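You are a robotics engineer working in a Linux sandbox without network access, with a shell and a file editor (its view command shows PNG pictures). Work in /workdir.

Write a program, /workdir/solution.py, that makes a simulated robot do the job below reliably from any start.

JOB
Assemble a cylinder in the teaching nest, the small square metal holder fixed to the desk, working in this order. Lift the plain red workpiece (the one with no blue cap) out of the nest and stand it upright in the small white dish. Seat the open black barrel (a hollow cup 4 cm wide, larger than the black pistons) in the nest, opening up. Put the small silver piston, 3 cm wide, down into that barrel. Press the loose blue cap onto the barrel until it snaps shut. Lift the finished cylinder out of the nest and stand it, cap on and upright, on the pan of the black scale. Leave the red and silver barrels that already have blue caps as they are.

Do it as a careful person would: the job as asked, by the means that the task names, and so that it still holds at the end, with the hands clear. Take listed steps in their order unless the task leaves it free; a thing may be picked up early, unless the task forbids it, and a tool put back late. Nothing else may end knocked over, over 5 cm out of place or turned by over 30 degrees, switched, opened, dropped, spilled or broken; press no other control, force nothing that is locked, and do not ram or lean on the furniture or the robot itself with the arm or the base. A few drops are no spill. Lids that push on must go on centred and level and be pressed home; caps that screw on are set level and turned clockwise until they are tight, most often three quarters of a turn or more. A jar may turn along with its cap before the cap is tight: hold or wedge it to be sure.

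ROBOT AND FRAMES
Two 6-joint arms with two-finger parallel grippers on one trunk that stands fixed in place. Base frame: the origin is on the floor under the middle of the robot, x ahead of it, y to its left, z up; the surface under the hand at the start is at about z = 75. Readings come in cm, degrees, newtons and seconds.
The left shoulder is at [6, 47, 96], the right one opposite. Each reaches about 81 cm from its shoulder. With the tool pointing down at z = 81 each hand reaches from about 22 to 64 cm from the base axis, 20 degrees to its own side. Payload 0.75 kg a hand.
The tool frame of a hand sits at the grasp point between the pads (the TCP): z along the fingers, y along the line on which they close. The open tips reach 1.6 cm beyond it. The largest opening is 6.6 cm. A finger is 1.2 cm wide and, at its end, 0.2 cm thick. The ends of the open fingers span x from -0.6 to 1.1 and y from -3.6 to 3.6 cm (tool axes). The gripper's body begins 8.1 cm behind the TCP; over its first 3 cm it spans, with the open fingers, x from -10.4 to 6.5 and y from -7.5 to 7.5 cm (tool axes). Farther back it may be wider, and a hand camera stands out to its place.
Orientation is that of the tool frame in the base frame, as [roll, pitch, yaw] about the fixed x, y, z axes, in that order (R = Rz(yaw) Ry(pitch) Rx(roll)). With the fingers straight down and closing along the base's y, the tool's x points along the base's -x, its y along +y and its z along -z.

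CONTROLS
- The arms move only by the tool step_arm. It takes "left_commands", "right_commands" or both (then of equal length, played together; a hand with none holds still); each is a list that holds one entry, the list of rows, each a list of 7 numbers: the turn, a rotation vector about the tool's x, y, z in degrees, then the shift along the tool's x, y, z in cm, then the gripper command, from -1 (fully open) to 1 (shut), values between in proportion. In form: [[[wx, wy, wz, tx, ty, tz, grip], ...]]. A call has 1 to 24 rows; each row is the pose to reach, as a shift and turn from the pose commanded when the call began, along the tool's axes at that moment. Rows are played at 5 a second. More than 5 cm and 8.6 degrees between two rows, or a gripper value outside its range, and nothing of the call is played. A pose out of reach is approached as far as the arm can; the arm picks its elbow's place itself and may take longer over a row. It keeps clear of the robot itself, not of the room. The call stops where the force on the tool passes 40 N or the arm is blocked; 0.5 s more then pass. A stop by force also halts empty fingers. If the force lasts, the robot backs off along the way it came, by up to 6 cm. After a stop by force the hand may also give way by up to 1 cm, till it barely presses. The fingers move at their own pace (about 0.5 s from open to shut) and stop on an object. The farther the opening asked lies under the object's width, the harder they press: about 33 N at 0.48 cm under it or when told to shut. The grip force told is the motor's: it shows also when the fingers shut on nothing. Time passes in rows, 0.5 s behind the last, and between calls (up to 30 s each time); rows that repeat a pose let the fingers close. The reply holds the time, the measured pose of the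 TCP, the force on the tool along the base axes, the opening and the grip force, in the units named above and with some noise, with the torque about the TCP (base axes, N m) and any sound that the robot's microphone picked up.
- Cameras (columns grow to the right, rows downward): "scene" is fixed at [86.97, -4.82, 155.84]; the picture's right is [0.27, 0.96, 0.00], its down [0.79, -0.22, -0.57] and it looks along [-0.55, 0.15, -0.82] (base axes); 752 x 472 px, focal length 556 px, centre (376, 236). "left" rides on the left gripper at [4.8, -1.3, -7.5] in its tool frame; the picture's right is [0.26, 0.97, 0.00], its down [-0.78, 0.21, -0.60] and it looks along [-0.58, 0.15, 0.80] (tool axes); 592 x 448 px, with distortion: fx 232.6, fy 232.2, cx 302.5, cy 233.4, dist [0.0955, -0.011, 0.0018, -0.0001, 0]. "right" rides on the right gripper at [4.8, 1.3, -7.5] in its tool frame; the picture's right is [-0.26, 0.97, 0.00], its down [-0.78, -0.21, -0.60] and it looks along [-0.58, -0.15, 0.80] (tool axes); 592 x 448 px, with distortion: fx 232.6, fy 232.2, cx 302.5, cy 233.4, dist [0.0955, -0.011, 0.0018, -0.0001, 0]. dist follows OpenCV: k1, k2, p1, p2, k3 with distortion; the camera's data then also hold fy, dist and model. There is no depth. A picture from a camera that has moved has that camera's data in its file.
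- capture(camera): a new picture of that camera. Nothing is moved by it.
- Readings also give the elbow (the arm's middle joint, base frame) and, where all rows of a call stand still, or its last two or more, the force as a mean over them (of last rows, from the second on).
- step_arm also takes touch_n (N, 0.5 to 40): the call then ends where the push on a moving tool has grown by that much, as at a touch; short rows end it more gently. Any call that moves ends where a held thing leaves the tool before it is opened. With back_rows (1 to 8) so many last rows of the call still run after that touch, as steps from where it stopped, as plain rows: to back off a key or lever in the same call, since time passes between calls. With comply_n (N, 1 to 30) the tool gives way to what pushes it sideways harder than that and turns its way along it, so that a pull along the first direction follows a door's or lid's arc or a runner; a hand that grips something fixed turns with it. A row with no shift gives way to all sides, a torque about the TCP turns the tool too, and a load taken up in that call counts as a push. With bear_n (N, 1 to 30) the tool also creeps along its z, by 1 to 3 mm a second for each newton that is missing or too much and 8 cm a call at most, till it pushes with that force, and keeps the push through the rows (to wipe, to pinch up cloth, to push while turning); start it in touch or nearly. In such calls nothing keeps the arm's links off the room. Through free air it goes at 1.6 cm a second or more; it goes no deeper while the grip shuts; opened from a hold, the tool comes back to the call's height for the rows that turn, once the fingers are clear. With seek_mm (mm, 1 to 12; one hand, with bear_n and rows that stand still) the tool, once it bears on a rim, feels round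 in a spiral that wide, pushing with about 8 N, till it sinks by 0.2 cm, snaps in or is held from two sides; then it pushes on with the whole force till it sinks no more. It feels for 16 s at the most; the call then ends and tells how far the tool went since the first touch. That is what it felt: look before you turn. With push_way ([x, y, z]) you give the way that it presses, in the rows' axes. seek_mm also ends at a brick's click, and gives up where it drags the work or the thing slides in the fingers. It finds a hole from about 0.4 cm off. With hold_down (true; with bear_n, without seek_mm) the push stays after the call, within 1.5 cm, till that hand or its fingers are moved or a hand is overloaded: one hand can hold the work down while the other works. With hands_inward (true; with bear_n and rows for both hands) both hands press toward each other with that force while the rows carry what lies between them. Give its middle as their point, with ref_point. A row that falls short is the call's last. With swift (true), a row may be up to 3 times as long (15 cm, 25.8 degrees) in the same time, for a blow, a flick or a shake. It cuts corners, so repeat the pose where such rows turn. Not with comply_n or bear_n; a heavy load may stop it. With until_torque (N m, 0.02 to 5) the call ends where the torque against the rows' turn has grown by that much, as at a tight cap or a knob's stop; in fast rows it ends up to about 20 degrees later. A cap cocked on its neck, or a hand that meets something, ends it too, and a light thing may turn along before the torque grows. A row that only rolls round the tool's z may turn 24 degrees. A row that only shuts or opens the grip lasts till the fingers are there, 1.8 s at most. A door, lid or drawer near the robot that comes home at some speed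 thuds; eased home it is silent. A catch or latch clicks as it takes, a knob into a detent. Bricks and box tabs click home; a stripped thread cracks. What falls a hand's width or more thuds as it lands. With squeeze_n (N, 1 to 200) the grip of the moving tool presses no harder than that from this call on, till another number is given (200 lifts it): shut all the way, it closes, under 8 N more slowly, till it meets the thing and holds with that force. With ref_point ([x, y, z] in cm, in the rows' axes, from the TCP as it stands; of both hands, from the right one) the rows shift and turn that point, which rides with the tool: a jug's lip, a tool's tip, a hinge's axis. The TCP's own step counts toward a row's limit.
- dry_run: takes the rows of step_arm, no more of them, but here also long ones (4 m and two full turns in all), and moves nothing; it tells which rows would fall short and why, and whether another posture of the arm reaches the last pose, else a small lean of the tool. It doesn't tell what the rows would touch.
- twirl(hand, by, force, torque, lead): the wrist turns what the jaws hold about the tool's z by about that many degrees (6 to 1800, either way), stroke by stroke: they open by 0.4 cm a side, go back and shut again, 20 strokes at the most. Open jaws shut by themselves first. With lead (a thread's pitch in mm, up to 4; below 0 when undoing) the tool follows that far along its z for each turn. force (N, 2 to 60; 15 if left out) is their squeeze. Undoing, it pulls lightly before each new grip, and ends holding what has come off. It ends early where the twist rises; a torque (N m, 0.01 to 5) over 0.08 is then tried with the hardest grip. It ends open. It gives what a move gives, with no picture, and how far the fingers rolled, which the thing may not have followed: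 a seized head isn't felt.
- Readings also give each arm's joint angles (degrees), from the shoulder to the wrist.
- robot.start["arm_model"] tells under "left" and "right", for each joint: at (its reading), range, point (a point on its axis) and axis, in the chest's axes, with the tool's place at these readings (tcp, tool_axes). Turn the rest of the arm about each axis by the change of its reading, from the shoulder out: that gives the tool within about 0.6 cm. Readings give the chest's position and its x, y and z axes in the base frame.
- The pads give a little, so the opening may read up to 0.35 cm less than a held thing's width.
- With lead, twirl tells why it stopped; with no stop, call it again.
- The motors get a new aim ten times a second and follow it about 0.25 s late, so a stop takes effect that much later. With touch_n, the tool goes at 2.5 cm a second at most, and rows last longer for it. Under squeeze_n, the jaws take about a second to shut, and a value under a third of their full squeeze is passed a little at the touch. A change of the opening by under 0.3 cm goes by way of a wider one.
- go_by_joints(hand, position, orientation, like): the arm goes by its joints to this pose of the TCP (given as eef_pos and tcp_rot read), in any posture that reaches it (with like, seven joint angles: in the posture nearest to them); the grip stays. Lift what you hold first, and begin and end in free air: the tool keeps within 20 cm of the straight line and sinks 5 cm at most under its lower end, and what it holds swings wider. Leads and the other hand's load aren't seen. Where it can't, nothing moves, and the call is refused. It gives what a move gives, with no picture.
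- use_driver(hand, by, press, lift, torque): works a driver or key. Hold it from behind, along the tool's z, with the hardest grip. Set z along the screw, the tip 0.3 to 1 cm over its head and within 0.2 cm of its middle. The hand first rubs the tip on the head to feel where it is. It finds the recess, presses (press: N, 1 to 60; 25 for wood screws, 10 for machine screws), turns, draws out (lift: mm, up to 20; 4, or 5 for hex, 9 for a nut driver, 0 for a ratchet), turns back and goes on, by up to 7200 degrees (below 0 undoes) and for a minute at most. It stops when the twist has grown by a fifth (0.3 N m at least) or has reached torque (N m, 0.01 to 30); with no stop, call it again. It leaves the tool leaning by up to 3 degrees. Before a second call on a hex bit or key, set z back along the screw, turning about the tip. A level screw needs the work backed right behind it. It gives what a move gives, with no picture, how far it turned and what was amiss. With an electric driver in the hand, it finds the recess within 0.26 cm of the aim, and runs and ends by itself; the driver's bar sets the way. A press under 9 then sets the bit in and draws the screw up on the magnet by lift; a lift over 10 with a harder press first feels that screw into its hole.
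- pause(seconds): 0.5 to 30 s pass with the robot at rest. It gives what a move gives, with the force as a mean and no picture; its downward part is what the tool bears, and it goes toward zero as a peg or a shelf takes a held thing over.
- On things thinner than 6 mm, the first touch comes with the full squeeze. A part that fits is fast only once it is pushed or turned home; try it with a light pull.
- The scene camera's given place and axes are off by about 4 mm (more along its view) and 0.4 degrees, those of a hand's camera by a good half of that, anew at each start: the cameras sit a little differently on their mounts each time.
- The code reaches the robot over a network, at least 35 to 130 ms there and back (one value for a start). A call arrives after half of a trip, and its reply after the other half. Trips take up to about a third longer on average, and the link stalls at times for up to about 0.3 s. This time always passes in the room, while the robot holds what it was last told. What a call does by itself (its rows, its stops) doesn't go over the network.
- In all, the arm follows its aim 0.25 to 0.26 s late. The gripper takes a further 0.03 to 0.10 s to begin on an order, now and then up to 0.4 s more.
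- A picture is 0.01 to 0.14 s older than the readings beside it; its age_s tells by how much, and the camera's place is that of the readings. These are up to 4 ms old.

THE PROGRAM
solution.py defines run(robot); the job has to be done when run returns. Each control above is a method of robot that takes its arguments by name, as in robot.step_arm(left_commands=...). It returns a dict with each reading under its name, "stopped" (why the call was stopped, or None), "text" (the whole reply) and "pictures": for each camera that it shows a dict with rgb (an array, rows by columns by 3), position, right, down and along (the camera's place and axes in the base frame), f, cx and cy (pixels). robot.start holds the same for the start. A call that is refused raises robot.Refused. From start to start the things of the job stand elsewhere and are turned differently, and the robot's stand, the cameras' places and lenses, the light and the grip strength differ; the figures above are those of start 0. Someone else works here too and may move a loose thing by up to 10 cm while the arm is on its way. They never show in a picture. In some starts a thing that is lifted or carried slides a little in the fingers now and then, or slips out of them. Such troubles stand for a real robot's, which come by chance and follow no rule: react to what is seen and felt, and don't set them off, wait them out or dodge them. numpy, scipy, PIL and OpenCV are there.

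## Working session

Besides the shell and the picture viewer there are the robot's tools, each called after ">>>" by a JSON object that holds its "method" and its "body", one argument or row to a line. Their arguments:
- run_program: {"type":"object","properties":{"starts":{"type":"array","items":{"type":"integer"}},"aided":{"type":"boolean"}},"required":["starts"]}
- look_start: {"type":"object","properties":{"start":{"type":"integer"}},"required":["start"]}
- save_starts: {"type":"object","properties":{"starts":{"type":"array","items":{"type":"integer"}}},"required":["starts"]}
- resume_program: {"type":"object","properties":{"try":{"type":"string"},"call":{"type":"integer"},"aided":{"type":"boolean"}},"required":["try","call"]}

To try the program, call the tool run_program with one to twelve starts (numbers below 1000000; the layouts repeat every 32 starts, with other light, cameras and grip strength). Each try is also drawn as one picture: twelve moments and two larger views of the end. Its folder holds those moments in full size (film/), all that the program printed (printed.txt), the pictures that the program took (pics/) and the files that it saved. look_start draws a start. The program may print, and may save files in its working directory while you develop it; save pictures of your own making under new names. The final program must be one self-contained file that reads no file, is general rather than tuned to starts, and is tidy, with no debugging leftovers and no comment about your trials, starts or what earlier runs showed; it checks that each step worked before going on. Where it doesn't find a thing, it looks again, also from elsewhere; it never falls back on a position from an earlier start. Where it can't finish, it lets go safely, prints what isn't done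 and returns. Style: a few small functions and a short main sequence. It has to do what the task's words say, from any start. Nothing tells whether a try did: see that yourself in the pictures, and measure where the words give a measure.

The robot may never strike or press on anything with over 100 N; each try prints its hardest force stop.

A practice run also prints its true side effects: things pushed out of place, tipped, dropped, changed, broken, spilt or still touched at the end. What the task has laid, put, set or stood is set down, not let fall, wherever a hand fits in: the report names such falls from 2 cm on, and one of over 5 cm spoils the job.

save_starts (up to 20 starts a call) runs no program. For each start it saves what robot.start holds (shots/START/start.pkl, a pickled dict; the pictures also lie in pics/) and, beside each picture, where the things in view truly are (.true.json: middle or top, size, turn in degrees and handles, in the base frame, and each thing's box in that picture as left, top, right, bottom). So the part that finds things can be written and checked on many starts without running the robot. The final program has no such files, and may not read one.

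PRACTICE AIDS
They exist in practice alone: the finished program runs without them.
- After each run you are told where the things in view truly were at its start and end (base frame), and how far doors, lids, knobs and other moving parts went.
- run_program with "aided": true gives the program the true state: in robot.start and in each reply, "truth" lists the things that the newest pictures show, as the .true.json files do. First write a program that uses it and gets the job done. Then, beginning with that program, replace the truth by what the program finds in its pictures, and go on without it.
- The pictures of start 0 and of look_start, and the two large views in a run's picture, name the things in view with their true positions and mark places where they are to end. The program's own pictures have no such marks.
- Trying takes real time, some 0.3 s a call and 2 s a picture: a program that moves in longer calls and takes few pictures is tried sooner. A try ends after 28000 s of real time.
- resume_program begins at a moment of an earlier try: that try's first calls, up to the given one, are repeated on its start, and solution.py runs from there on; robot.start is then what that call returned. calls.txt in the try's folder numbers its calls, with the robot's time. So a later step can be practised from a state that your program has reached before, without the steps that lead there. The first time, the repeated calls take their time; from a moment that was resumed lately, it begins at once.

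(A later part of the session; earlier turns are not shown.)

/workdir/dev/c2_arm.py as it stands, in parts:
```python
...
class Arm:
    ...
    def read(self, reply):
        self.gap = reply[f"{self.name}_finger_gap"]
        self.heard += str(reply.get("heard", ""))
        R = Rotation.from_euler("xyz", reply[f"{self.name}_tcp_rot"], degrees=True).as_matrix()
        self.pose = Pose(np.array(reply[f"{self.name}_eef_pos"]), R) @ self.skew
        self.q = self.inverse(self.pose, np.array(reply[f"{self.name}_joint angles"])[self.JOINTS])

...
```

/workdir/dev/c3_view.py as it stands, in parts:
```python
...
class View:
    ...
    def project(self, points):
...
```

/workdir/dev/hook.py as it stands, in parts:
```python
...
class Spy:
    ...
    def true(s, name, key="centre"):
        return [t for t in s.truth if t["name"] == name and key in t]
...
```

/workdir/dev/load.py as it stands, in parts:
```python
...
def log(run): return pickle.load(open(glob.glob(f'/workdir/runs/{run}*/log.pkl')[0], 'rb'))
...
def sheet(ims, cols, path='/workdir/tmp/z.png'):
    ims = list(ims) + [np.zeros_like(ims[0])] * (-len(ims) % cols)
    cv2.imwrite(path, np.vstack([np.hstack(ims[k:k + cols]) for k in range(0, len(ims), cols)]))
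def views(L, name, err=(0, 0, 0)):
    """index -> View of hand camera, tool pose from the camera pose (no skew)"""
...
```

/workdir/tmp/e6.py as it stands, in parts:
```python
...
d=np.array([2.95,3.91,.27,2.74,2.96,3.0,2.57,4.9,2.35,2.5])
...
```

```bash
cd /workdir && cat dev/c6_job.py dev/hook.py dev/z_end.py dev/build.sh dev/load.py
```

```text
# ---------------------------------------------------------------- planning

def obstacles(view, middle, nest):
    """Points that fill what stands around the middle, judged by colour."""
    points, rgb, shown = plan_view(view, DESK + 1.3, middle, 14, 0.5)
    tops = 1.8 * shown * (colour_map(rgb, "silver") < 0.5)
    points, rgb, shown = plan_view(view, DESK + 3.3, middle, 14, 0.5)
    tops[shown * colour_map(rgb, "blue") > 0.5] = 3.3
    tops[points[..., 0] < 18.5] = 8.3                   # the robot's platform
    distance = np.linalg.norm((points - nest)[..., :2], axis=-1)
    tops[distance < 4.2], tops[distance < 2.6] = 5.0, 7.1
    return np.vstack([points[tops > z] + (z - 3.3) * UP for z in np.arange(0.3, 8.3, 0.5)])


def hand_points(gap):
    """Points (tool frame) that fill the fingers, the camera and the rails."""
    space = grid(np.arange(-2.2, 2.5, 0.6), np.arange(-6.6, 6.7, 0.6), np.arange(1.5, -5, -0.8)).reshape(-1, 3)
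    camera = grid(np.arange(3.5, 6.6), np.arange(-3, 3.1), [-7.5, -9, -11]).reshape(-1, 3)
    rails = grid([-3.5, -0.5, 2.5], [-7.5, -6, 6, 7.5], [-8.1]).reshape(-1, 3)
    return np.vstack([space[in_fingers(space, gap, 0.1)], camera, rails])


def best_turn(hand, part, foot, around, lean):
    """The easiest way to turn the hand for gripping the part on the point foot: cost, tool axes."""
    way, options = foot - hand.shoulder, [(np.inf, None)]
    points, tree = hand_points(part.width + 1.6), cKDTree(around)
    for aside in range(-75, 76, 15):
        tool = grasp(part, foot, leaning(np.degrees(np.arctan2(way[1], way[0])) + aside, lean))
        stretch = np.linalg.norm(tool @ [0, 0, -20] + 3 * UP - hand.shoulder)
        if 20 < stretch < 59:
            q = hand.posture(tool)
            if np.all((q > hand.limits[0] + 8) & (q < hand.limits[1] - 8)):
                crowding = (1.3 - tree.query(tool @ points)[0]).clip(0)
                strains = max(0, stretch - 53) / 2, max(0, 32 - q[4]) / 7, aside / 50, lean / 30
                options.append((np.sum(np.square([*crowding, *strains])), tool.R))
    return min(options, key=lambda option: option[0])


def plan(hands, part, *stations):
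    """The hand best suited to hold the part at all stations (foot, obstacles), and its tool axes at each."""
    options = [(hand, [best_turn(hand, part, *station, lean) for station in stations])
               for hand in hands for lean in range(4, 60, 6)]
    hand, turns = min(options, key=lambda option: sum(cost for cost, R in option[1]))
    if any(R is None for cost, R in turns):
        raise Trouble(f"the {part.name} is out of reach")
    note("plan", part.name, hand.name, [(round(float(c), 1), round(angle(R[:, 2], -UP)), hand.posture(grasp(part, s[0], R)).round().tolist()) for (c, R), s in zip(turns, stations)])
    return hand, *[R for cost, R in turns]


# ---------------------------------------------------------------- the job

NOTHING = np.zeros((0, 3))


def likelihood(view, thing, pose, score):
    """How sure it is that a spotted thing is there, and how it ranks among others like it."""
    def share(model, start):
        return fit(view, model.outline, start, [1, 1, 0.5], [2, 2, 5], (2.5, 1.5, 1.5))[1]

    own = share(thing, pose)
    if thing is CAP:        # the loose one, rather than one that sits on a barrel
        ray = view.pose.p - pose.p - 1.1 * UP
        return score ** 2 * own, own - share(CYLINDER, pose + 2.2 * (ray / ray[2] - UP))
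    return score ** 2 * own, score ** 2 * own


class Job:
    """The two hands and what is known about the desk."""

    def __init__(self, robot):
        self.robot, self.hands = robot, [Hand(robot, "left"), Hand(robot, "right")]
        self.nest = None        # middle of the nest's floor
        self.refuted = []       # things and places where a close look did not find them
        self.snapped = False

    def clear_for(self, user=None):
        for hand in self.hands:
            if hand is not user:
                hand.park()

    def views(self):
        """Fresh views of the desk: from the scene camera, then from the hands at several places."""
        self.clear_for()
        yield View(self.robot.capture(camera="scene")["pictures"]["scene"])
        for inward, distance in ((50, 46), (20, 46), (55, 30), (20, 32)):
            for hand in self.hands:
                self.clear_for(hand)
                R = leaning(-inward * np.sign(hand.shoulder[1]), 5)
                hand.travel(Pose(hand.shoulder + distance * np.cross(R[:, 1], UP), R))
                yield hand.look()

    def sightings(self, view, thing):
        """Where the view shows the thing, in the nest or else on the desk, the likeliest first."""
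        if self.nest is None:
            areas = [(np.array([48, -2, DESK + NEST.seat[2]]), 40)]
        else:
            areas = [(self.nest + 2.3 * (thing in (PISTON, CAP)) * UP, 2.5), (np.array([48, -2, DESK + 0.2]), 40)]
        for middle, reach in areas[-2 if isinstance(thing, Part) else -1:]:
            places = [(*likelihood(view, thing, pose, score), pose) for score, pose in spot(view, thing, middle[2:], middle, reach, 6)
                      if not any(other is thing and np.linalg.norm(p - pose.p) < 2 for other, p in self.refuted)]
            note("sight", thing.name, [(round(float(a), 2), round(float(b), 2), p.p.round(1).tolist()) for a, b, p in places if a > 0.15])
            yield from (pose for sure, rank, pose in sorted(places, key=lambda place: -place[1]) if sure > 0.22)

    def find(self, thing):
        """The thing's pose and the obstacles around it."""
        for view in self.views():
            for pose in self.sightings(view, thing):
                if pose.p[2] > DESK + 3:
                    return pose, NOTHING
                return pose, obstacles(view.cover(thing, pose) if isinstance(thing, Part) else view, pose.p, self.nest)
        self.refuted = []
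        raise Trouble(f"the {thing.name} is not to be seen")

    def site(self, base):
        """The pose of what a part is put on, and the obstacles around it."""
        if self.nest is None:
            self.nest = self.find(WORKPIECE)[0].p
        if base in (NEST, BARREL):
            return Pose(self.nest - (NEST.seat if base is NEST else np.zeros(3))), NOTHING
        return self.find(base)

    def inspect(self, part, foot):
        """Look from close by whether the part stands on the point foot. Returns its pose in a view."""
        hand, R = plan(self.hands, part, (foot, NOTHING))
        self.clear_for(hand)
        hand.opening = OPEN
        hand.travel(hover(grasp(part, foot, R)))
        pose = hand.measure(part, Pose(foot), 2.5)
        note("inspect", part.name, pose.p - foot)
        if np.linalg.norm((pose.p - foot)[:2]) > 1.5 or abs(pose.p[2] - foot[2]) > 0.9:
            raise Trouble(f"the {part.name} is not in its place")
        return hand, pose

    def confirm(self, part, seat):
        """Raise Trouble unless the part is where its step puts it."""
        if part is PISTON:
            hand, barrel = self.inspect(BARREL, self.nest)
            view = hand.look()
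            inside = barrel @ np.vstack([circle(radius, 1.0)[:, :3] for radius in (0.4, 0.7, 1.0)])
            light = np.percentile(sample(view.rgb, view.project(inside)).mean(1), 60)
            note("piston light", light)
            if light < 0.3:
                raise Trouble("the piston is not in the barrel")
        elif part is CAP:
            if not self.snapped:
                raise Trouble("the cap has not snapped shut")
            self.inspect(CYLINDER, self.nest)
        else:
            self.inspect(part, seat)

    def carry(self, part, base, place):
        """One try at taking the part to the base thing."""
        (site, around), (source, near) = self.site(base), self.find(part)
        self.seat = site @ base.seat
        hand, taking, giving = plan(self.hands, part, (source.p, near), (self.seat, around))
        self.clear_for(hand)
        try:
            hand.pick(part, source, taking)
            self.seat = hand.bring(base, site, giving)
            if base is NEST:
                self.nest = np.r_[self.seat[:2], self.nest[2]]
            place(hand, self.seat, giving)
        finally:
            self.snapped |= part is CAP and "snap" in hand.heard
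            hand.put_back()

    def put(self, part, base, place):
        """Take the part to the base thing till it is seen to be there. Returns whether it is."""
        self.seat = None
        for _ in range(6):
            try:
                self.carry(part, base, place)
            except (Trouble, self.robot.Refused) as trouble:
                print(f"Trying again: {trouble}")
                note("TROUBLE", trouble)
                if isinstance(trouble, Missing):
                    self.refuted.append((trouble.thing, trouble.pose.p))
            try:
                if self.seat is not None:
                    self.confirm(part, self.seat)
                    return True
            except (Trouble, self.robot.Refused) as trouble:
                print(f"Not yet: {trouble}")
                note("NOT YET", trouble)
        return False


STEPS = [("stand the red workpiece in the dish", WORKPIECE, DISH, Hand.set_down),
         ("seat the barrel in the nest", BARREL, NEST, Hand.set_down),
         ("put the piston into the barrel", PISTON, BARREL, Hand.insert),
         ("press the cap onto the barrel", CAP, BARREL, Hand.press_on),
         ("stand the cylinder on the scale", CYLINDER, SCALE, Hand.set_down)]


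def run(robot):
    job = Job(robot)
    for number, (task, *step) in enumerate(STEPS):
        if not job.put(*step):
            print("Not done:", "; ".join(task for task, *_ in STEPS[number:]))
            break
    else:
        print("The cylinder is assembled and stands on the scale.")
    job.clear_for()


# ---------------- dev hooks
import pickle as _pk, time as _t
LOG = []
class Spy:
    def __init__(s, robot):
        s._r = robot; s.start = robot.start; s.Refused = robot.Refused; s.truth = robot.start.get("truth")
        if "RESUME" in globals():
            import glob
            old = _pk.load(open(glob.glob(f"/workdir/runs/{RESUME[0]}*/log.pkl")[0], "rb"))
            s.start = dict(old[0]["r"]); s.now = robot.pause(seconds=0.5)
        LOG.append(dict(call="start", kw={}, r=dict(s.start)))
    def __getattr__(s, name):
        f = getattr(s._r, name)
        def g(**kw):
            r = f(**kw)
            if "truth" in r: s.truth = r["truth"]
            LOG.append(dict(call=name, kw=kw, r=dict(r)))
            return r
        return g
    def true(s, name, key="centre"):
        return [t for t in s.truth if t["name"] == name and key in t]
def note(*a):
    NOTES.write(f"[{len(LOG) - 1}] " + " ".join(str(np.round(x, 2)) if isinstance(x, (np.ndarray, float, np.floating)) else str(x) for x in a) + "\n"); NOTES.flush()
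def dev(main):
    def run(robot):
        global NOTES
        NOTES = open("notes.txt", "w")
        np.set_printoptions(suppress=True, linewidth=200)
        try: main(Spy(robot))
        finally: _pk.dump(LOG, open("log.pkl", "wb"))
    return run
run = dev(run)
#!/bin/bash
cd /workdir; cat dev/c[0-9]_*.py dev/hook.py "$@" > solution.py; python3 -m py_compile solution.py
import glob, pickle, json, sys, time
def note(*a): pass
for _f in sorted(glob.glob('/workdir/dev/c[0-9]_*.py')): exec(compile(open(_f).read(), _f, 'exec'))
np.set_printoptions(suppress=True, linewidth=200, precision=2)
def start(i): return pickle.load(open(f'/workdir/shots/{i}/start.pkl', 'rb'))
def things(i):
    out = []
    for c in ['scene', 'left', 'right']: out += json.load(open(f'/workdir/shots/{i}/pics/000_{c}.true.json'))['things']
    return out
def truth(i):
    out = {}
    for t in things(i):
        n = t['name'] + ('' if 'centre' in t else ' top')
        if n == 'blue barrel cap' and t['centre'][2] > 76.5: n = 'capped'
        out[n] = t
    if 'teaching nest on the desk top' in out:
        N = np.array(out['teaching nest on the desk top']['top'])
        for n, d in (('parts scale', (8.5, 19.5, -2.9)), ('silver piston', (11.2, -2, -2.4)), ('blue barrel cap', (16.5, -17.5, -3.25))):
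            out.setdefault(n, dict(centre=(N + d).tolist()))
    return out
def log(run): return pickle.load(open(glob.glob(f'/workdir/runs/{run}*/log.pkl')[0], 'rb'))
def draw(view, items, box=None, k=3, gamma=0.8, size=70, text=None):
    """items: list of (outline, pose)"""
    pts = [view.project((pose @ o(pose.inv @ view.pose.p)[:, :3])[view.shows(pose @ o(pose.inv @ view.pose.p)[:, :3])]) for o, pose in items]
    c = view.project(items[0][1] @ items[0][0](np.array([9., 0, 9]))[:, :3].mean(0)) if box is None else np.array(box)
    x, y = np.clip(c - size, -390, 500).astype(int)
    im = cv2.copyMakeBorder(view.picture['rgb'], 400, 600, 400, 600, 0)[y + 400:y + 400 + 2 * size, x + 400:x + 400 + 2 * size, ::-1]
    im = cv2.resize((255 * (im / 255) ** gamma).astype('uint8'), None, fx=k, fy=k, interpolation=cv2.INTER_CUBIC)
    for P, col in zip(pts, [(0, 255, 0), (255, 0, 255), (0, 255, 255)] * 3):
        for q in P: cv2.circle(im, tuple((((q - [x, y] + .5) * k - .5) * 16).round().astype(int)), 12, col, -1, cv2.LINE_AA, 4)
    if text: cv2.putText(im, text, (3, 16), 0, 0.55, (0, 0, 255), 2)
    return im
def sheet(ims, cols, path='/workdir/tmp/z.png'):
    ims = list(ims) + [np.zeros_like(ims[0])] * (-len(ims) % cols)
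    cv2.imwrite(path, np.vstack([np.hstack(ims[k:k + cols]) for k in range(0, len(ims), cols)]))
def views(L, name, err=(0, 0, 0)):
    """index -> View of hand camera, tool pose from the camera pose (no skew)"""
    s = L[0]['r']; gap = OPEN; out = {}
    mount = Pose(np.array(s[name + '_eef_pos']), Rotation.from_euler('xyz', s[name + '_tcp_rot'], degrees=True).as_matrix()).inv @ camera_pose(s['pictures'][name])
    for i, l in enumerate(L):
        gap = l['r'].get(name + '_finger_gap', gap)
        if l['call'] == 'capture' and l['kw']['camera'] == name:
            pic = l['r']['pictures'][name]; tool = camera_pose(pic) @ mount.inv
            v = View(pic, tool @ (mount + np.array(err)), tool, gap); v.truth = l['r'].get('truth')
            out[i] = v
    return out
class _Fake: Refused = KeyError
def joints(L, name):
    """call index -> (commanded joints per row, joints before, joints after, pose after)"""
    r = _Fake(); r.start = L[0]['r']; arm = Arm(r, name); out = {}; cmd = None
    for i, l in enumerate(L[1:], 1):
        q0 = arm.q.copy()
        if l['call'] == 'go_by_joints' and l['kw']['hand'] == name:
            cmd = Pose(np.array(l['kw']['position']), Rotation.from_euler('xyz', l['kw']['orientation'], degrees=True).as_matrix()); arm.read(l['r'])
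        elif l['call'] == 'step_arm' and name + '_commands' in l['kw']:
            poses = [cmd @ Pose(np.array(x[3:6]), turn(x[:3])) for x in l['kw'][name + '_commands'][0]]; cmd = poses[-1]
            arm.read(l['r']); qs = []; q = arm.q
            for p in poses[::-1]: q = arm.inverse(p, q); qs.append(q)
            out[i] = (np.array(qs[::-1]), q0, arm.q.copy(), arm.pose)
    return out, arm
```

```bash
cd /workdir && nproc && free -g | head -2 && ls runs/007_start0 && cut -c1-200 runs/007_start0/notes.txt | head -150
```

```text
2
               total        used        free      shared  buff/cache   available
Mem:               3           0           3           0           0           3
calls.txt
film
film.png
log.pkl
notes.txt
pics
printed.txt
solution.py
[9] sight red workpiece [(0.62, 0.62, [48.0, 2.6, 78.8])]
[10] sight white dish [(0.4, 0.4, [38.5, 10.0, 75.2])]
[11] sight red workpiece [(0.61, 0.61, [48.0, 2.8, 78.8])]
[11] plan red workpiece left [(0.7, 22, [46.0, 46.0, 67.0, -0.0, 45.0, -0.0]), (1.0, 22, [54.0, 33.0, 101.0, -25.0, 30.0, 55.0])]
[14] left calibrate [ 0.13  0.24 -0.41] 0.74
[14] left measure red workpiece [48.41  3.55 78.81] [2.34 1.51] 0.78 0.82
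[16] left follow red workpiece [48.79  3.71 78.91] [-0.75 -0.03] 0.77 skew [-2.55 -0.52  1.01]
[19] left follow red workpiece [48.66  3.8  78.87] [ 0.27 -0.07] 0.81 skew [-2.03 -0.02  0.8 ]
[21] left follow red workpiece [48.72  3.83 78.89] [-0.13 -0.01] 0.85 skew [-2.16 -0.26  0.86]
[21] grasp [-0.09 -0.08 -0.03] [1.03 0.13 2.93]
[25] left held [ 1.13 -0.    3.06] [-0.37 -0.   -0.93] 0.89 3.84
[27] left held [ 1.14 -0.01  3.06] [-0.37 -0.   -0.93] 0.9 3.84
[27] left measure white dish [38.79 11.62 74.6 ] [-4.04  2.55] 0.55 0.7
[29] left held [ 1.14 -0.01  3.06] [-0.37 -0.   -0.93] 0.91 3.84
[29] left follow white dish [38.11 12.09 74.89] [-1.35 -0.79] 0.39 skew [-3.17  4.46  1.13]
[30] left held [ 1.14 -0.01  3.05] [-0.37 -0.   -0.93] 0.91 3.84
[30] left measure white dish [38.52 11.85 73.97] [-4.03  5.97] 0.45 0.49
[34] lower 0.7 [ 0.23 -0.2   0.06]
[37] TROUBLE the white dish is not at [38.1 12.  74.5]
[37] plan red workpiece left [(0.0, 4, [47.0, 37.0, 91.0, 5.0, 45.0, -4.0])]
[39] left calibrate [ 0.13  0.25 -0.4 ] 0.84
[39] left measure red workpiece [38.54 10.04 75.6 ] [0. 0.] 0 0
[39] NOT YET the red workpiece is not at [38.5 10.  75.6]
[43] sight white dish [(0.4, 0.4, [38.5, 10.0, 75.2])]
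[44] sight red workpiece [(0.64, 0.64, [48.2, 2.2, 78.8])]
[44] plan red workpiece left [(1.0, 22, [45.0, 45.0, 71.0, 6.0, 38.0, -5.0]), (0.9, 22, [41.0, 33.0, 103.0, 38.0, 30.0, -68.0])]
[47] left calibrate [ 0.13  0.25 -0.4 ] 0.84
[47] left measure red workpiece [48.62  3.88 78.83] [ 2.72 -4.1 ] 0.83 0.79
[49] left follow red workpiece [48.89  3.19 78.95] [-0.18  0.08] 0.81 skew [-2.3  -0.38  0.91]
[51] left follow red workpiece [48.92  3.28 79.01] [-0.02  0.1 ] 0.85 skew [-2.23 -0.2   0.88]
[57] left follow red workpiece [48.88  3.37 78.89] [-0.22 -0.05] 0.83 skew [-2.28 -0.11  0.89]
[57] grasp [ 0.08 -0.09  0.18] [1.23 0.02 3.08]
[61] left held [ 1.2  -0.    3.14] [-0.37 -0.   -0.93] 0.84 3.84
[63] left held [ 1.2  -0.01  3.14] [-0.37 -0.   -0.93] 0.94 3.84
[63] left measure white dish [39.34 10.94 75.16] [-0.59  2.49] 0.74 0.67
[65] left held [ 1.21 -0.01  3.14] [-0.37 -0.   -0.93] 0.92 3.84
[65] left follow white dish [39.29 11.32 75.18] [0.16 0.35] 0.62 skew [-2.04  2.56  0.73]
[70] left held [ 1.21 -0.02  3.14] [-0.37  0.   -0.93] 0.89 3.84
[70] left follow white dish [39.32 11.42 75.27] [-0.67 -0.85] 0.62 skew [-2.25  2.87  0.81]
[76] lower 0.7 [ 0.22 -0.26 -0.11]
[79] plan red workpiece left [(0.0, 4, [46.0, 37.0, 90.0, 2.0, 47.0, -2.0])]
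[81] left calibrate [ 0.13  0.25 -0.4 ] 0.84
[81] left measure red workpiece [38.74 10.82 75.31] [ 2.01 -1.01] 0.79 0.92
[81] inspect red workpiece [-0.22 -0.66 -0.3 ]
[85] sight black barrel []
[85] sight black barrel [(0.8, 0.8, [58.6, -12.0, 75.2])]
[85] plan black barrel right [(1.7, 34, [40.0, 52.0, 67.0, -33.0, 37.0, 59.0]), (1.5, 34, [50.0, 49.0, 67.0, 0.0, 30.0, -0.0])]
[88] right calibrate [ 0.22  0.1  -0.39] 0.98
[88] right measure black barrel [ 59.22 -12.    74.54] [2.61 0.08] 0.79 0.77
[90] right follow black barrel [ 59.47 -11.79  74.66] [-0.59 -0.14] 0.74 skew [ 0.07 -2.61 -0.05]
[92] right follow black barrel [ 59.41 -11.82  74.65] [ 0.38 -0.38] 0.67 skew [ 0.16 -2.01 -0.11]
[100] right follow black barrel [ 59.46 -11.85  74.7 ] [ 0.37 -0.35] 0.64 skew [ 0.49 -2.37 -0.33]
[100] grasp [0.04 0.02 0.07] [ 1.5  -0.01  2.78]
[104] right held [ 1.5  -0.02  2.75] [-0.56  0.   -0.83] 0.69 3.84
[106] right held [ 1.51 -0.02  2.73] [-0.55  0.   -0.83] 0.74 3.84
[106] right measure nest [48.46  2.71 74.63] [-1.21  0.5 ] 0.42 0.64
[110] lower 0.7 [0.27 0.1  0.05]
[113] TROUBLE the nest is not at [48.2  2.6 75. ]
[113] plan black barrel left [(0.8, 22, [46.0, 47.0, 67.0, 4.0, 45.0, -3.0])]
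[120] left calibrate [ 0.13  0.25 -0.4 ] 0.84
[120] left measure black barrel [48.    2.62 78.8 ] [0. 0.] 0 0
[120] NOT YET the black barrel is not at [48.   2.6 78.8]
[125] sight black barrel []
[125] sight black barrel [(0.79, 0.79, [58.9, -11.9, 75.2])]
[125] plan black barrel right [(1.4, 34, [30.0, 51.0, 68.0, 19.0, 32.0, -32.0]), (1.4, 34, [49.0, 50.0, 64.0, 2.0, 35.0, -1.0])]
[128] right measure black barrel [ 59.45 -11.02  74.69] [ 0.48 -1.65] 0.88 0.74
[130] right follow black barrel [ 59.47 -11.32  74.67] [ 0.09 -0.04] 0.89 skew [ 2.03 -1.8  -1.32]
[132] right follow black barrel [ 59.49 -11.3   74.73] [-0.02 -0.18] 0.82 skew [ 2.11 -1.82 -1.37]
[134] right follow black barrel [ 59.45 -11.3   74.74] [0.45 0.17] 0.79 skew [ 2.2  -1.67 -1.43]
[134] grasp [ 0.03 -0.11 -0.11] [1.32 0.1  2.7 ]
[138] right held [1.26 0.01 2.67] [-0.56 -0.01 -0.83] 0.76 3.87
[140] right held [1.24 0.   2.69] [-0.56 -0.01 -0.83] 0.75 3.87
[140] right measure nest [48.53  2.5  74.33] [-0.47  0.77] 0.43 0.65
[146] lower 0.7 [0.19 0.08 0.06]
[149] TROUBLE the nest is not at [48.2  2.6 75. ]
[149] plan black barrel left [(0.8, 22, [46.0, 47.0, 67.0, 4.0, 45.0, -3.0])]
[156] left calibrate [ 0.13  0.25 -0.4 ] 0.84
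[156] left measure black barrel [48.    2.62 78.8 ] [0. 0.] 0 0
[156] NOT YET the black barrel is not at [48.   2.6 78.8]
[161] sight black barrel []
[161] sight black barrel [(0.81, 0.81, [59.1, -11.9, 75.2])]
[161] plan black barrel right [(1.4, 34, [30.0, 52.0, 67.0, 23.0, 33.0, -34.0]), (1.4, 34, [49.0, 49.0, 64.0, 5.0, 34.0, -4.0])]
[164] right measure black barrel [ 59.74 -11.26  74.71] [-0.24  0.28] 0.85 0.72
[166] right follow black barrel [ 59.66 -11.22  74.72] [-0.25 -0.12] 0.86 skew [ 2.08 -2.14 -1.36]
[169] right follow black barrel [ 59.61 -11.25  74.68] [-0.01 -0.25] 0.84 skew [ 2.   -1.89 -1.3 ]
[177] right follow black barrel [ 59.6  -11.28  74.77] [0.47 0.09] 0.78 skew [ 2.13 -1.69 -1.38]
[177] grasp [-0.1   0.02 -0.19] [ 1.27 -0.08  2.62]
[181] right held [1.28 0.01 2.6 ] [-0.57 -0.01 -0.82] 0.76 3.87
[183] right held [1.27 0.   2.62] [-0.56 -0.01 -0.83] 0.74 3.84
[183] right measure nest [48.25  2.32 74.96] [-1.7  -0.66] 0.42 0.67
[187] lower 0.7 [0.33 0.18 0.02]
[190] TROUBLE the nest is not at [48.2  2.6 75. ]
[190] plan black barrel left [(0.8, 22, [46.0, 47.0, 67.0, 4.0, 45.0, -3.0])]
[197] left calibrate [ 0.13  0.25 -0.4 ] 0.84
[197] left measure black barrel [48.    2.62 78.8 ] [0. 0.] 0 0
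[197] NOT YET the black barrel is not at [48.   2.6 78.8]
[202] sight black barrel []
[202] sight black barrel [(0.83, 0.83, [59.4, -11.8, 75.2])]
[202] plan black barrel right [(1.4, 34, [30.0, 52.0, 66.0, 22.0, 34.0, -34.0]), (1.4, 34, [49.0, 49.0, 64.0, 5.0, 34.0, -4.0])]
[205] right measure black barrel [ 60.06 -11.11  74.74] [-0.62 -0.02] 0.9 0.73
[207] right follow black barrel [ 59.96 -11.13  74.76] [0.16 0.1 ] 0.84 skew [ 1.99 -1.66 -1.29]
[209] right follow black barrel [ 59.97 -11.04  74.8 ] [-0.13 -0.47] 0.87 skew [ 2.03 -1.83 -1.33]
[212] right follow black barrel [ 59.88 -11.16  74.77] [0.55 0.35] 0.72 skew [ 2.22 -1.4  -1.43]
[212] grasp [ 0.09  0.01 -0.  ] [1.5  0.07 2.7 ]
[216] right held [1.43 0.01 2.64] [-0.57 -0.01 -0.82] 0.77 3.84
[218] right held [ 1.43 -0.    2.65] [-0.57 -0.01 -0.82] 0.76 3.84
[218] right measure nest [48.46  2.5  74.34] [-0.51  0.89] 0.45 0.62
[220] right held [ 1.43 -0.    2.65] [-0.57 -0.   -0.82] 0.73 3.84
[220] right follow nest [48.21  2.62 74.48] [0.8 1. ] 0.43 skew [ 1.55 -2.38 -1.01]
[221] right held [ 1.42 -0.01  2.67] [-0.57 -0.   -0.82] 0.77 3.84
[221] right measure nest [49.25  3.03 74.15] [-0.65  1.  ] 0.54 0.71
[223] right held [ 1.43 -0.01  2.66] [-0.57 -0.   -0.82] 0.72 3.84
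[223] right follow nest [49.11  3.13 74.41] [-1.49 -0.04] 0.58 skew [ 0.6  -2.72 -0.38]
[225] lower 0.7 [0.14 0.26 0.34]
[228] plan black barrel left [(0.8, 22, [45.0, 47.0, 66.0, 4.0, 44.0, -3.0])]
[235] left calibrate [ 0.13  0.25 -0.4 ] 0.84
[235] left measure black barrel [48.63  4.2  78.82] [ 0.08 -0.64] 0.64 0.67
[235] inspect black barrel [-0.05  0.98  0.62]
[240] sight silver piston []
[240] sight silver piston [(0.6, 0.6, [59.1, 0.7, 75.2]), (0.17, 0.17, [47.5, 24.3, 75.2]), (0.17, 0.17, [47.5, 21.0, 75.2])]
[240] plan silver piston left [(16.2, 52, [36.0, 61.0, 59.0, 60.0, 20.0, -71.0]), (3.4, 52, [35.0, 42.0, 86.0, 75.0, 34.0, -100.0])]
[243] left calibrate [ 0.13  0.25 -0.4 ] 0.84
[243] left measure silver piston [60.67  2.47 75.84] [-1.5   1.59] 0.86 0.82
[245] left follow silver piston [60.55  2.57 75.79] [-0.03  0.13] 0.88 skew [-1.69  1.7   0.17]
[249] left follow silver piston [60.6   2.6  75.82] [-0.16  0.06] 0.93 skew [-1.72  1.82  0.21]
[252] left follow silver piston [60.62  2.63 75.8 ] [-0.02 -0.11] 0.71 skew [-1.66  1.96  0.13]
[252] grasp [ 0.02 -0.17  0.16] [1.82 0.09 2.09]
[256] left held [ 1.81 -0.01  2.06] [-0.79 -0.   -0.61] 0.87 0.63
[258] left held [ 1.82 -0.02  2.05] [-0.79  0.   -0.62] 0.84 0.63
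[258] left measure black barrel [49.29  4.51 79.2 ] [ 0.24 -0.74] 0.63 0.74
[260] left held [ 1.82 -0.01  2.04] [-0.79 -0.   -0.62] 0.84 0.63
[260] left follow black barrel [49.31  4.29 79.27] [-0.4   0.32] 0.7 skew [-1.64  1.11  0.12]
[263] left held [ 1.82 -0.01  2.06] [-0.79 -0.   -0.61] 0.88 0.63
[263] left follow black barrel [49.24  4.43 79.25] [0.24 0.19] 0.66 skew [-1.46  1.51 -0.13]
[270] offer [0.03 0.01 0.45]
[271] lower 0.7 [ 0.22 -0.11 -0.06]
[274] left held [ 1.81 -0.    2.06] [-0.79 -0.01 -0.61] 0.88 0.63
[274] left follow black barrel [49.37  4.3  79.28] [0.1  0.11] 0.67 skew [-1.63  1.64  0.09]
[280] offer [-0.01  0.    0.48]
[281] lower 0.7 [ 0.24 -0.16 -0.1 ]
[290] left held [ 1.81 -0.    2.05] [-0.79 -0.   -0.62] 0.87 0.63
[290] left follow black barrel [49.43  4.19 79.29] [-0.16  0.  ] 0.66 skew [-1.7   1.72  0.19]
[298] offer [-0.03  0.1   0.37]
[299] lower 0.7 [ 0.15 -0.08 -0.05]
[302] left held [ 1.81 -0.01  2.06] [-0.79 -0.   -0.62] 0.88 0.63
[302] left follow black barrel [49.48  4.13 79.24] [ 0.22 -0.03] 0.69 skew [-1.61  1.76  0.07]
[310] offer [-0.08 -0.01  0.4 ]
[311] lower 0.7 [ 0.24 -0.2  -0.04]
[315] left held [ 1.81 -0.01  2.05] [-0.79 -0.   -0.62] 0.87 0.63
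[315] left follow black barrel [49.67  4.03 79.26] [-0.26 -0.56] 0.7 skew [-1.73  1.68  0.23]
```

```bash
cd /workdir && cat tmp/h1.py tmp/h2.py tmp/h3.py tmp/h4.py tmp/e5.py tmp/e6.py; python3 -c "
import json; d=json.load(open('shots/0/pics/000_scene.true.json'))
for t in d['things']: print(t)"
```

```text
exec(open('dev/load.py').read())
L=log(sys.argv[1]); ims=[]
for i in map(int,sys.argv[2:]):
    pic=list(L[i]['r']['pictures'].values())[0]
    ims.append(cv2.resize(pic['rgb'][:,:,::-1],(444,336),interpolation=cv2.INTER_AREA)); cv2.putText(ims[-1],str(i),(5,20),0,.7,(0,0,255),2)
sheet(ims,4)
exec(open('dev/load.py').read())
L=log(sys.argv[1])
def ids(a):
    for x in a:
        if '-' in x: lo,hi=x.split('-'); yield from range(int(lo),int(hi)+1)
        else: yield int(x)
for i in ids(sys.argv[2:]):
    r=L[i]['r']; tr=[t for t in r.get('truth',[]) if 'centre' in t and t['name'] in('silver piston','black cylinder barrel','blue barrel cap') and t['centre'][2]>79]
    h=[k[:-9] for k in L[i]['kw'] if k.endswith('_commands')]
    print(i,L[i]['call'],[(t['name'][:5],t['centre'],t['tilt']) for t in tr],r.get(h[0]+'_eef_pos') if h else '',r.get('heard',''))
exec(open('dev/load.py').read())
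L=log(sys.argv[1]); J,arm=joints(L,sys.argv[2])
np.set_printoptions(formatter={'float':lambda x:'%5.2f'%x})
for i in J:
    if int(sys.argv[3])<=i<=int(sys.argv[4]):
        qs,q0,q1,p=J[i]
        print(i,len(qs),'moved',q1-q0,'lead',qs[-2]-q1,'rest',qs[-1]-q1,'F',np.array(L[i]['r'][sys.argv[2]+'_ft_force']).round())
exec(open('dev/load.py').read())
import matplotlib; matplotlib.use('Agg'); import matplotlib.pyplot as plt
fig,ax=plt.subplots(2,3,figsize=(15,7)); ax=ax.ravel()
for run,name,mk in (('007','left','o'),('007','right','x'),('004','right','+')):
    L=log(run); J,arm=joints(L,name)
    for i,(qs,q0,q1,p) in J.items():
        if len(qs)<6 or np.abs(qs[-2]-qs[-4]).max()>1e-3 or np.abs(qs[-1]-qs[-2]).max()<1e-3 or p.p[2]<80: continue
        d=qs[-4]-qs[-6]; r=np.hypot(*(p.p-arm.shoulder)[:2])
        for j in range(6):
            if abs(d[j])>.15 and abs(q1[j]-q0[j])>.8: ax[j].plot(r,qs[-2][j]-q1[j],mk,color='r' if d[j]>0 else 'b',ms=4)
for j in range(6): ax[j].grid(); ax[j].set_title(str(j))
plt.tight_layout(); plt.savefig('tmp/z.png',dpi=80)
print([t for t in things(0) if 'barrel' in t['name'] and 'top' in t][0])
exec(open('dev/load.py').read())
L=log('004'); V=views(L,'right',(-.11,-.04,-.16))
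N=np.array([48.5,-1.45,75])
def mk(d):
    bx,by,bz,fx,fy,fb,wi,wt,wx,nx=d
    return np.array([[[-bx,-by,0],[bx,by,bz]],[[-fx,-fy,fb],[fx,fy,3.8]],[[-nx,-fy,3.8],[wx,-wi,wt]],[[-nx,wi,3.8],[wx,fy,wt]],[[wx,-fy,3.8],[fx,fy,wt]]])
def box_outline(boxes):
    marks=[]
    for box in boxes:
        corners=grid(*box.T).reshape(8,3)
        marks+=[lines(corners[a],corners[a|b],spacing=.2) for a in range(8) for b in (1,2,4) if not a&b]
    marks=np.vstack(marks)
    def outline(eye):
        ends=(boxes[:,:,None]+np.array([.02,-.02])[:,None,None]-marks[:,:3])/(eye-marks[:,:3])
        return marks[~(ends.max(1).min(2)>np.maximum(ends.min(1).max(2),0)).any(0)]
    return outline
heldW=Pose(np.array([1.15,-.04,3.06]),swing(UP,unit(np.array([-.37,.01,-.93]))))
heldB=Pose(np.array([.99,-.06,2.76]),swing(UP,unit(np.array([-.35,0,-.94]))))
if __name__=='__main__':
  o=box_outline(mk([2.95,3.91,.27,2.74,2.96,3.0,2.57,4.9,2.35,2.74])); ims=[]
  for i,h,g in ((20,heldW,[0,0,0]),(51,heldB,[0,0,0]),(5,None,[0,0,0]),(33,None,[-.3,-.4,0]),(58,None,[0,0,0]),(49,heldB,[-.1,0,0])):
    v=V[i]
    if h: v.cover(WORKPIECE,v.tool@h)
    p,s=fit(v,o,Pose(N+g,turn([0,0,-1.5])),.3,2); print(i,p.p,np.degrees(p.axis[:2]),s)
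    ims.append(draw(v,[(o,p)],k=3,size=100))
  sheet(ims,3)
__name__='x'
exec(open('tmp/e5.py').read())
import warnings; warnings.simplefilter('ignore')
S=[]
for i,h,g in ((20,heldW,[0,0,-.1]),(51,heldB,[0,0,-.1]),(33,None,[-.55,-.4,0.1]),(22,heldW,[-.55,-.4,0.1]),(49,heldB,[0,0,-.1])):
    v=V[i]
    if h: v.cover(WORKPIECE,v.tool@h)
    S.append([v,Pose(N+g,turn([0,0,-1.5]))])
d=np.array([2.95,3.91,.27,2.74,2.96,3.0,2.57,4.9,2.35,2.5])
def sc(d,upd=False):
    o=box_outline(mk(d)); t=0
    for s in S:
        p,sh=fit(s[0],o,s[1],.3,2,(3,2,1.5) if upd else (1.5,)); t+=sh
        if upd: s[1]=p
    return t/len(S)
for step in (.1,.05,.05,.025):
    best=sc(d,True); best=sc(d)
    for k in range(10):
        for sg in (1,-1):
            while True:
                e=d.copy(); e[k]+=sg*step; s=sc(e)
                if s>best+1e-3: best,d=s,e
                else: break
    print(step,best,d)
for s in S: print(s[1].p,np.degrees(s[1].axis[:2]))
{'name': 'red workpiece', 'centre': [48.5, 3.5, 80.0], 'size': [4.0, 4.0, 2.5], 'yaw': -90.0, 'tilt': 0, 'foot_top_z': [78.8, 81.3], 'box': [342, 291, 368, 320]}
{'name': 'white weighing dish', 'top': [38.7, 11.0, 75.2], 'size': [5.8, 5.8], 'yaw': -53.0}
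{'name': 'black cylinder barrel', 'centre': [59.0, -11.1, 76.2], 'size': [4.0, 4.0, 2.5], 'yaw': -79.0, 'tilt': 0, 'foot_top_z': [75.0, 77.5], 'box': [260, 389, 290, 422]}
{'name': 'teaching nest on the desk', 'top': [48.5, 3.5, 78.8], 'size': [4.6, 4.6], 'yaw': -90.0}
{'name': 'silver piston', 'centre': [59.7, 1.5, 76.4], 'size': [3.0, 3.0, 2.0], 'yaw': -90.0, 'tilt': 0, 'foot_top_z': [75.4, 77.4], 'box': [351, 379, 371, 399]}
{'name': 'black cylinder barrel', 'top': [59.0, -11.1, 75.3], 'size': [3.0, 3.0], 'yaw': -79.0}
{'name': 'parts scale pan', 'top': [58.8, 23.0, 76.8], 'size': [14.6, 14.0], 'yaw': -90.0}
{'name': 'white weighing dish', 'centre': [38.7, 11.0, 75.6], 'size': [7.0, 7.0, 1.2], 'yaw': -53.0, 'tilt': 0, 'foot_top_z': [75.0, 76.2], 'box': [357, 235, 411, 283]}
{'name': 'parts scale tare button', 'centre': [48.4, 17.5, 76.9], 'handles': [[48.4, 17.5, 77.1]], 'moves': 'slides', 'axis': [0.0, 0.0, -1.0], 'now': -0.0, 'shut_open': [0.0, 0.2], 'box': [434, 289, 445, 300]}
{'name': 'blue barrel cap', 'centre': [50.0, -14.0, 77.8], 'size': [3.9, 3.9, 1.1], 'yaw': -90.0, 'tilt': 0, 'foot_top_z': [77.2, 78.3], 'box': [230, 336, 258, 363]}
{'name': 'blue barrel cap', 'centre': [50.0, -6.0, 77.8], 'size': [3.9, 3.9, 1.1], 'yaw': -90.0, 'tilt': 0, 'foot_top_z': [77.2, 78.3], 'box': [283, 323, 310, 350]}
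{'name': 'marker pen', 'centre': [54.0, 10.0, 75.9], 'size': [13.5, 2.0, 1.8], 'yaw': -2.0, 'tilt': 0, 'foot_top_z': [75.0, 76.8], 'box': [390, 299, 423, 383]}
{'name': 'red cylinder barrel', 'centre': [50.0, -14.0, 76.2], 'size': [4.0, 4.0, 2.5], 'yaw': -90.0, 'tilt': 0, 'foot_top_z': [75.0, 77.5], 'box': [233, 345, 261, 369]}
{'name': 'silver cylinder barrel', 'centre': [50.0, -6.0, 76.2], 'size': [4.0, 4.0, 2.5], 'yaw': -90.0, 'tilt': 0, 'foot_top_z': [75.0, 77.5], 'box': [285, 335, 312, 356]}
{'name': 'parts scale', 'centre': [57.0, 23.0, 75.9], 'size': [17.0, 22.0, 1.8], 'yaw': -90.0, 'tilt': 0, 'foot_top_z': [75.0, 76.8], 'box': [420, 266, 569, 416]}
{'name': 'grey workpiece pallet', 'centre': [54.5, -30.0, 75.6], 'size': [19.0, 19.0, 1.2], 'yaw': -90.0, 'tilt': 0, 'foot_top_z': [75.0, 76.2], 'box': [67, 336, 214, 472]}
```

View /workdir/start0/pics/000_scene.png

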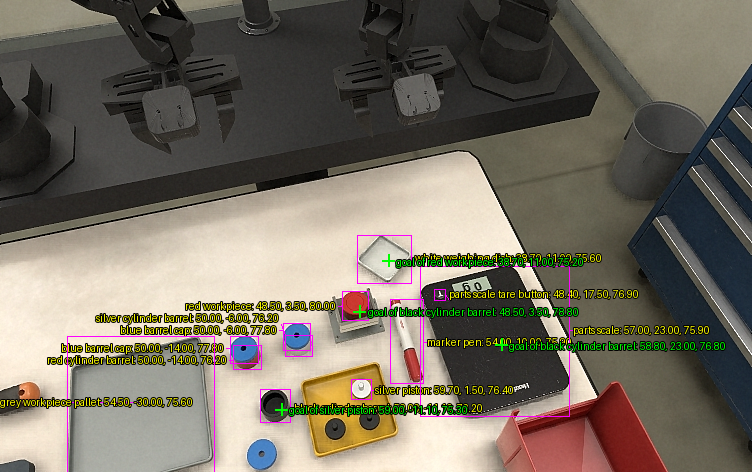

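```bash
cd /workdir && cut -c1-220 runs/007_start0/notes.txt | sed -n '190,290p'
```

```text
[411] right follow black barrel [49.77  2.3  78.57] [-1.31 -0.64] 0.65 skew [ 0.27 -2.86 -0.52]
[419] offer [-0.   -0.14  0.26]
[420] lower 0.7 [ 0.07 -0.03 -0.  ]
[425] right held [ 2.07 -0.02  2.37] [-0.79  0.01 -0.61] 0.87 0.63
[425] right follow black barrel [49.62  2.23 78.59] [-0.04 -0.24] 0.65 skew [ 0.4  -1.42 -0.64]
[433] offer [-0.04  0.    0.45]
[434] lower 0.7 [-0.04  0.11 -0.54]
[435] lower 1.5 [-0.04  0.06 -1.49]
[438] plan black barrel left [(0.8, 22, [45.0, 47.0, 66.0, 5.0, 46.0, -4.0])]
[445] left calibrate [ 0.13  0.25 -0.4 ] 0.84
[445] left measure black barrel [48.88  3.42 78.86] [-0.17 -0.42] 0.65 0.66
[445] inspect black barrel [0.17 0.23 0.06]
[446] left calibrate [ 0.13  0.25 -0.4 ] 0.84
[446] piston light 0.38
[451] sight loose blue cap []
[451] sight loose blue cap [(0.82, 0.13, [64.7, -14.8, 75.2]), (0.78, -0.0, [48.5, -7.0, 75.2]), (0.69, -0.06, [48.4, -15.1, 75.2])]
[451] plan loose blue cap right [(2.7, 34, [29.0, 58.0, 57.0, 1.0, 32.0, -0.0]), (2.1, 34, [49.0, 49.0, 61.0, 1.0, 37.0, -0.0])]
[454] right measure loose blue cap [ 65.11 -14.42  74.62] [ 1.51 -0.06] 0.82 0.94
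[456] right follow loose blue cap [ 65.23 -14.39  74.65] [-0.04  0.13] 0.87 skew [ 1.18 -2.6  -1.23]
[458] right follow loose blue cap [ 65.19 -14.4   74.64] [-0.11 -0.1 ] 0.89 skew [ 1.07 -2.63 -1.16]
[461] right follow loose blue cap [ 65.22 -14.42  74.67] [-0.08  0.  ] 0.87 skew [ 1.1  -2.48 -1.18]
[461] grasp [ 0.01 -0.04 -0.01] [0.93 0.04 2.05]
[465] right held [ 0.9  -0.    2.07] [-0.56 -0.   -0.83] 0.96 3.78
[467] right held [ 0.9  -0.01  2.07] [-0.56 -0.   -0.83] 0.94 3.78
[467] right measure black barrel [48.93  2.71 78.36] [ 0.79 -1.33] 0.65 0.67
[469] right held [ 0.9  -0.    2.07] [-0.56  0.   -0.83] 0.94 3.78
[469] right follow black barrel [48.98  2.49 78.42] [-0.29  2.21] 0.62 skew [ 2.31 -1.93 -1.93]
[474] right held [ 0.9  -0.01  2.07] [-0.56  0.   -0.83] 0.93 3.78
[474] right follow black barrel [48.89  2.7  78.49] [-0.14  0.32] 0.62 skew [ 0.91 -3.42 -1.06]
[477] offer [ 0.   -0.01  0.47]
[478] lower 0.7 [ 0.18  0.17 -0.1 ]
[479] press 6 [ 0.18  0.15 -0.11] 
[480] press 12 [ 0.14  0.08 -0.15] 
[481] press 20 [ 0.04 -0.12 -0.2 ] 
[484] right held [ 0.85 -0.    2.06] [-0.51 -0.   -0.86] 0.95 3.78
[484] right follow black barrel [48.84  2.73 78.46] [0.04 0.4 ] 0.61 skew [ 0.64 -3.58 -0.9 ]
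[492] offer [ 0.07 -0.06  0.61]
[493] lower 0.7 [0.19 0.14 0.23]
[496] plan finished cylinder left [(0.8, 22, [45.0, 47.0, 66.0, 4.0, 46.0, -3.0])]
[503] left calibrate [ 0.13  0.25 -0.4 ] 0.84
[503] left measure finished cylinder [48.86  3.5  79.03] [-0.08  0.53] 0.81 0.83
[503] inspect finished cylinder [0.16 0.44 0.22]
[508] sight scale [(0.84, 0.84, [56.9, 22.0, 75.2])]
[509] sight finished cylinder [(0.65, 0.65, [48.1, 2.5, 78.8])]
[509] plan finished cylinder left [(0.8, 22, [46.0, 47.0, 66.0, 4.0, 45.0, -4.0]), (0.5, 22, [25.0, 40.0, 83.0, 6.0, 35.0, -5.0])]
[512] left calibrate [ 0.13  0.25 -0.4 ] 0.84
[512] left measure finished cylinder [48.8   3.65 78.93] [0.09 0.09] 0.82 0.83
[514] left follow finished cylinder [48.81  3.63 78.95] [-0.26 -0.44] 0.78 skew [-2.86  0.04  0.57]
[517] left follow finished cylinder [48.78  3.65 78.94] [-0.06 -0.04] 0.8 skew [-2.41 -0.1   0.39]
[519] left follow finished cylinder [48.78  3.7  78.98] [-0.09  0.01] 0.8 skew [-2.34 -0.09  0.36]
[519] grasp [ 0.05 -0.18  0.13] [1.25 0.08 3.02]
[523] left held [ 1.51 -0.    3.26] [-0.38 -0.   -0.93] 0.84 3.87
[525] left held [ 1.5  -0.02  3.27] [-0.38  0.   -0.93] 0.77 3.87
[528] lower 0.7 [ 0.39 -0.16 -0.02]
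[531] plan finished cylinder left [(0.3, 10, [25.0, 47.0, 67.0, 3.0, 56.0, -2.0])]
[533] left calibrate [ 0.13  0.25 -0.4 ] 0.84
[533] left measure finished cylinder [57.21 21.42 76.99] [-0.12  0.35] 0.7 0.97
[533] inspect finished cylinder [ 0.3  -0.52 -0.02]
```

```bash
cd /workdir && cat > tmp/i1.py <<'E'
exec(open('dev/load.py').read())
L=log('007'); V=views(L,'left',(-.13,-.25,.40))
ims=[]
for i,g in ((27,[38.79,11.62,74.6]),(29,[38.4,12,74.9]),(63,[39.34,10.94,75.16]),(65,[39.29,11.32,75.18]),(70,[39.3,11.4,75.2]),(81,[38.8,11,75.2])):
    v=V[i]
    c=v.project(np.array(g)+[0,0,.5])
    x,y=(c-110).astype(int)
    im=cv2.copyMakeBorder(v.picture['rgb'],200,200,200,200,0)[y+200:y+420,x+200:x+420,::-1]
    im=cv2.resize(im,None,fx=2.2,fy=2.2,interpolation=cv2.INTER_CUBIC); cv2.putText(im,str(i),(3,16),0,.6,(0,0,255),2)
    ims.append(im)
sheet(ims,3)
E
python3 tmp/i1.py
```

```text
(no output)
```

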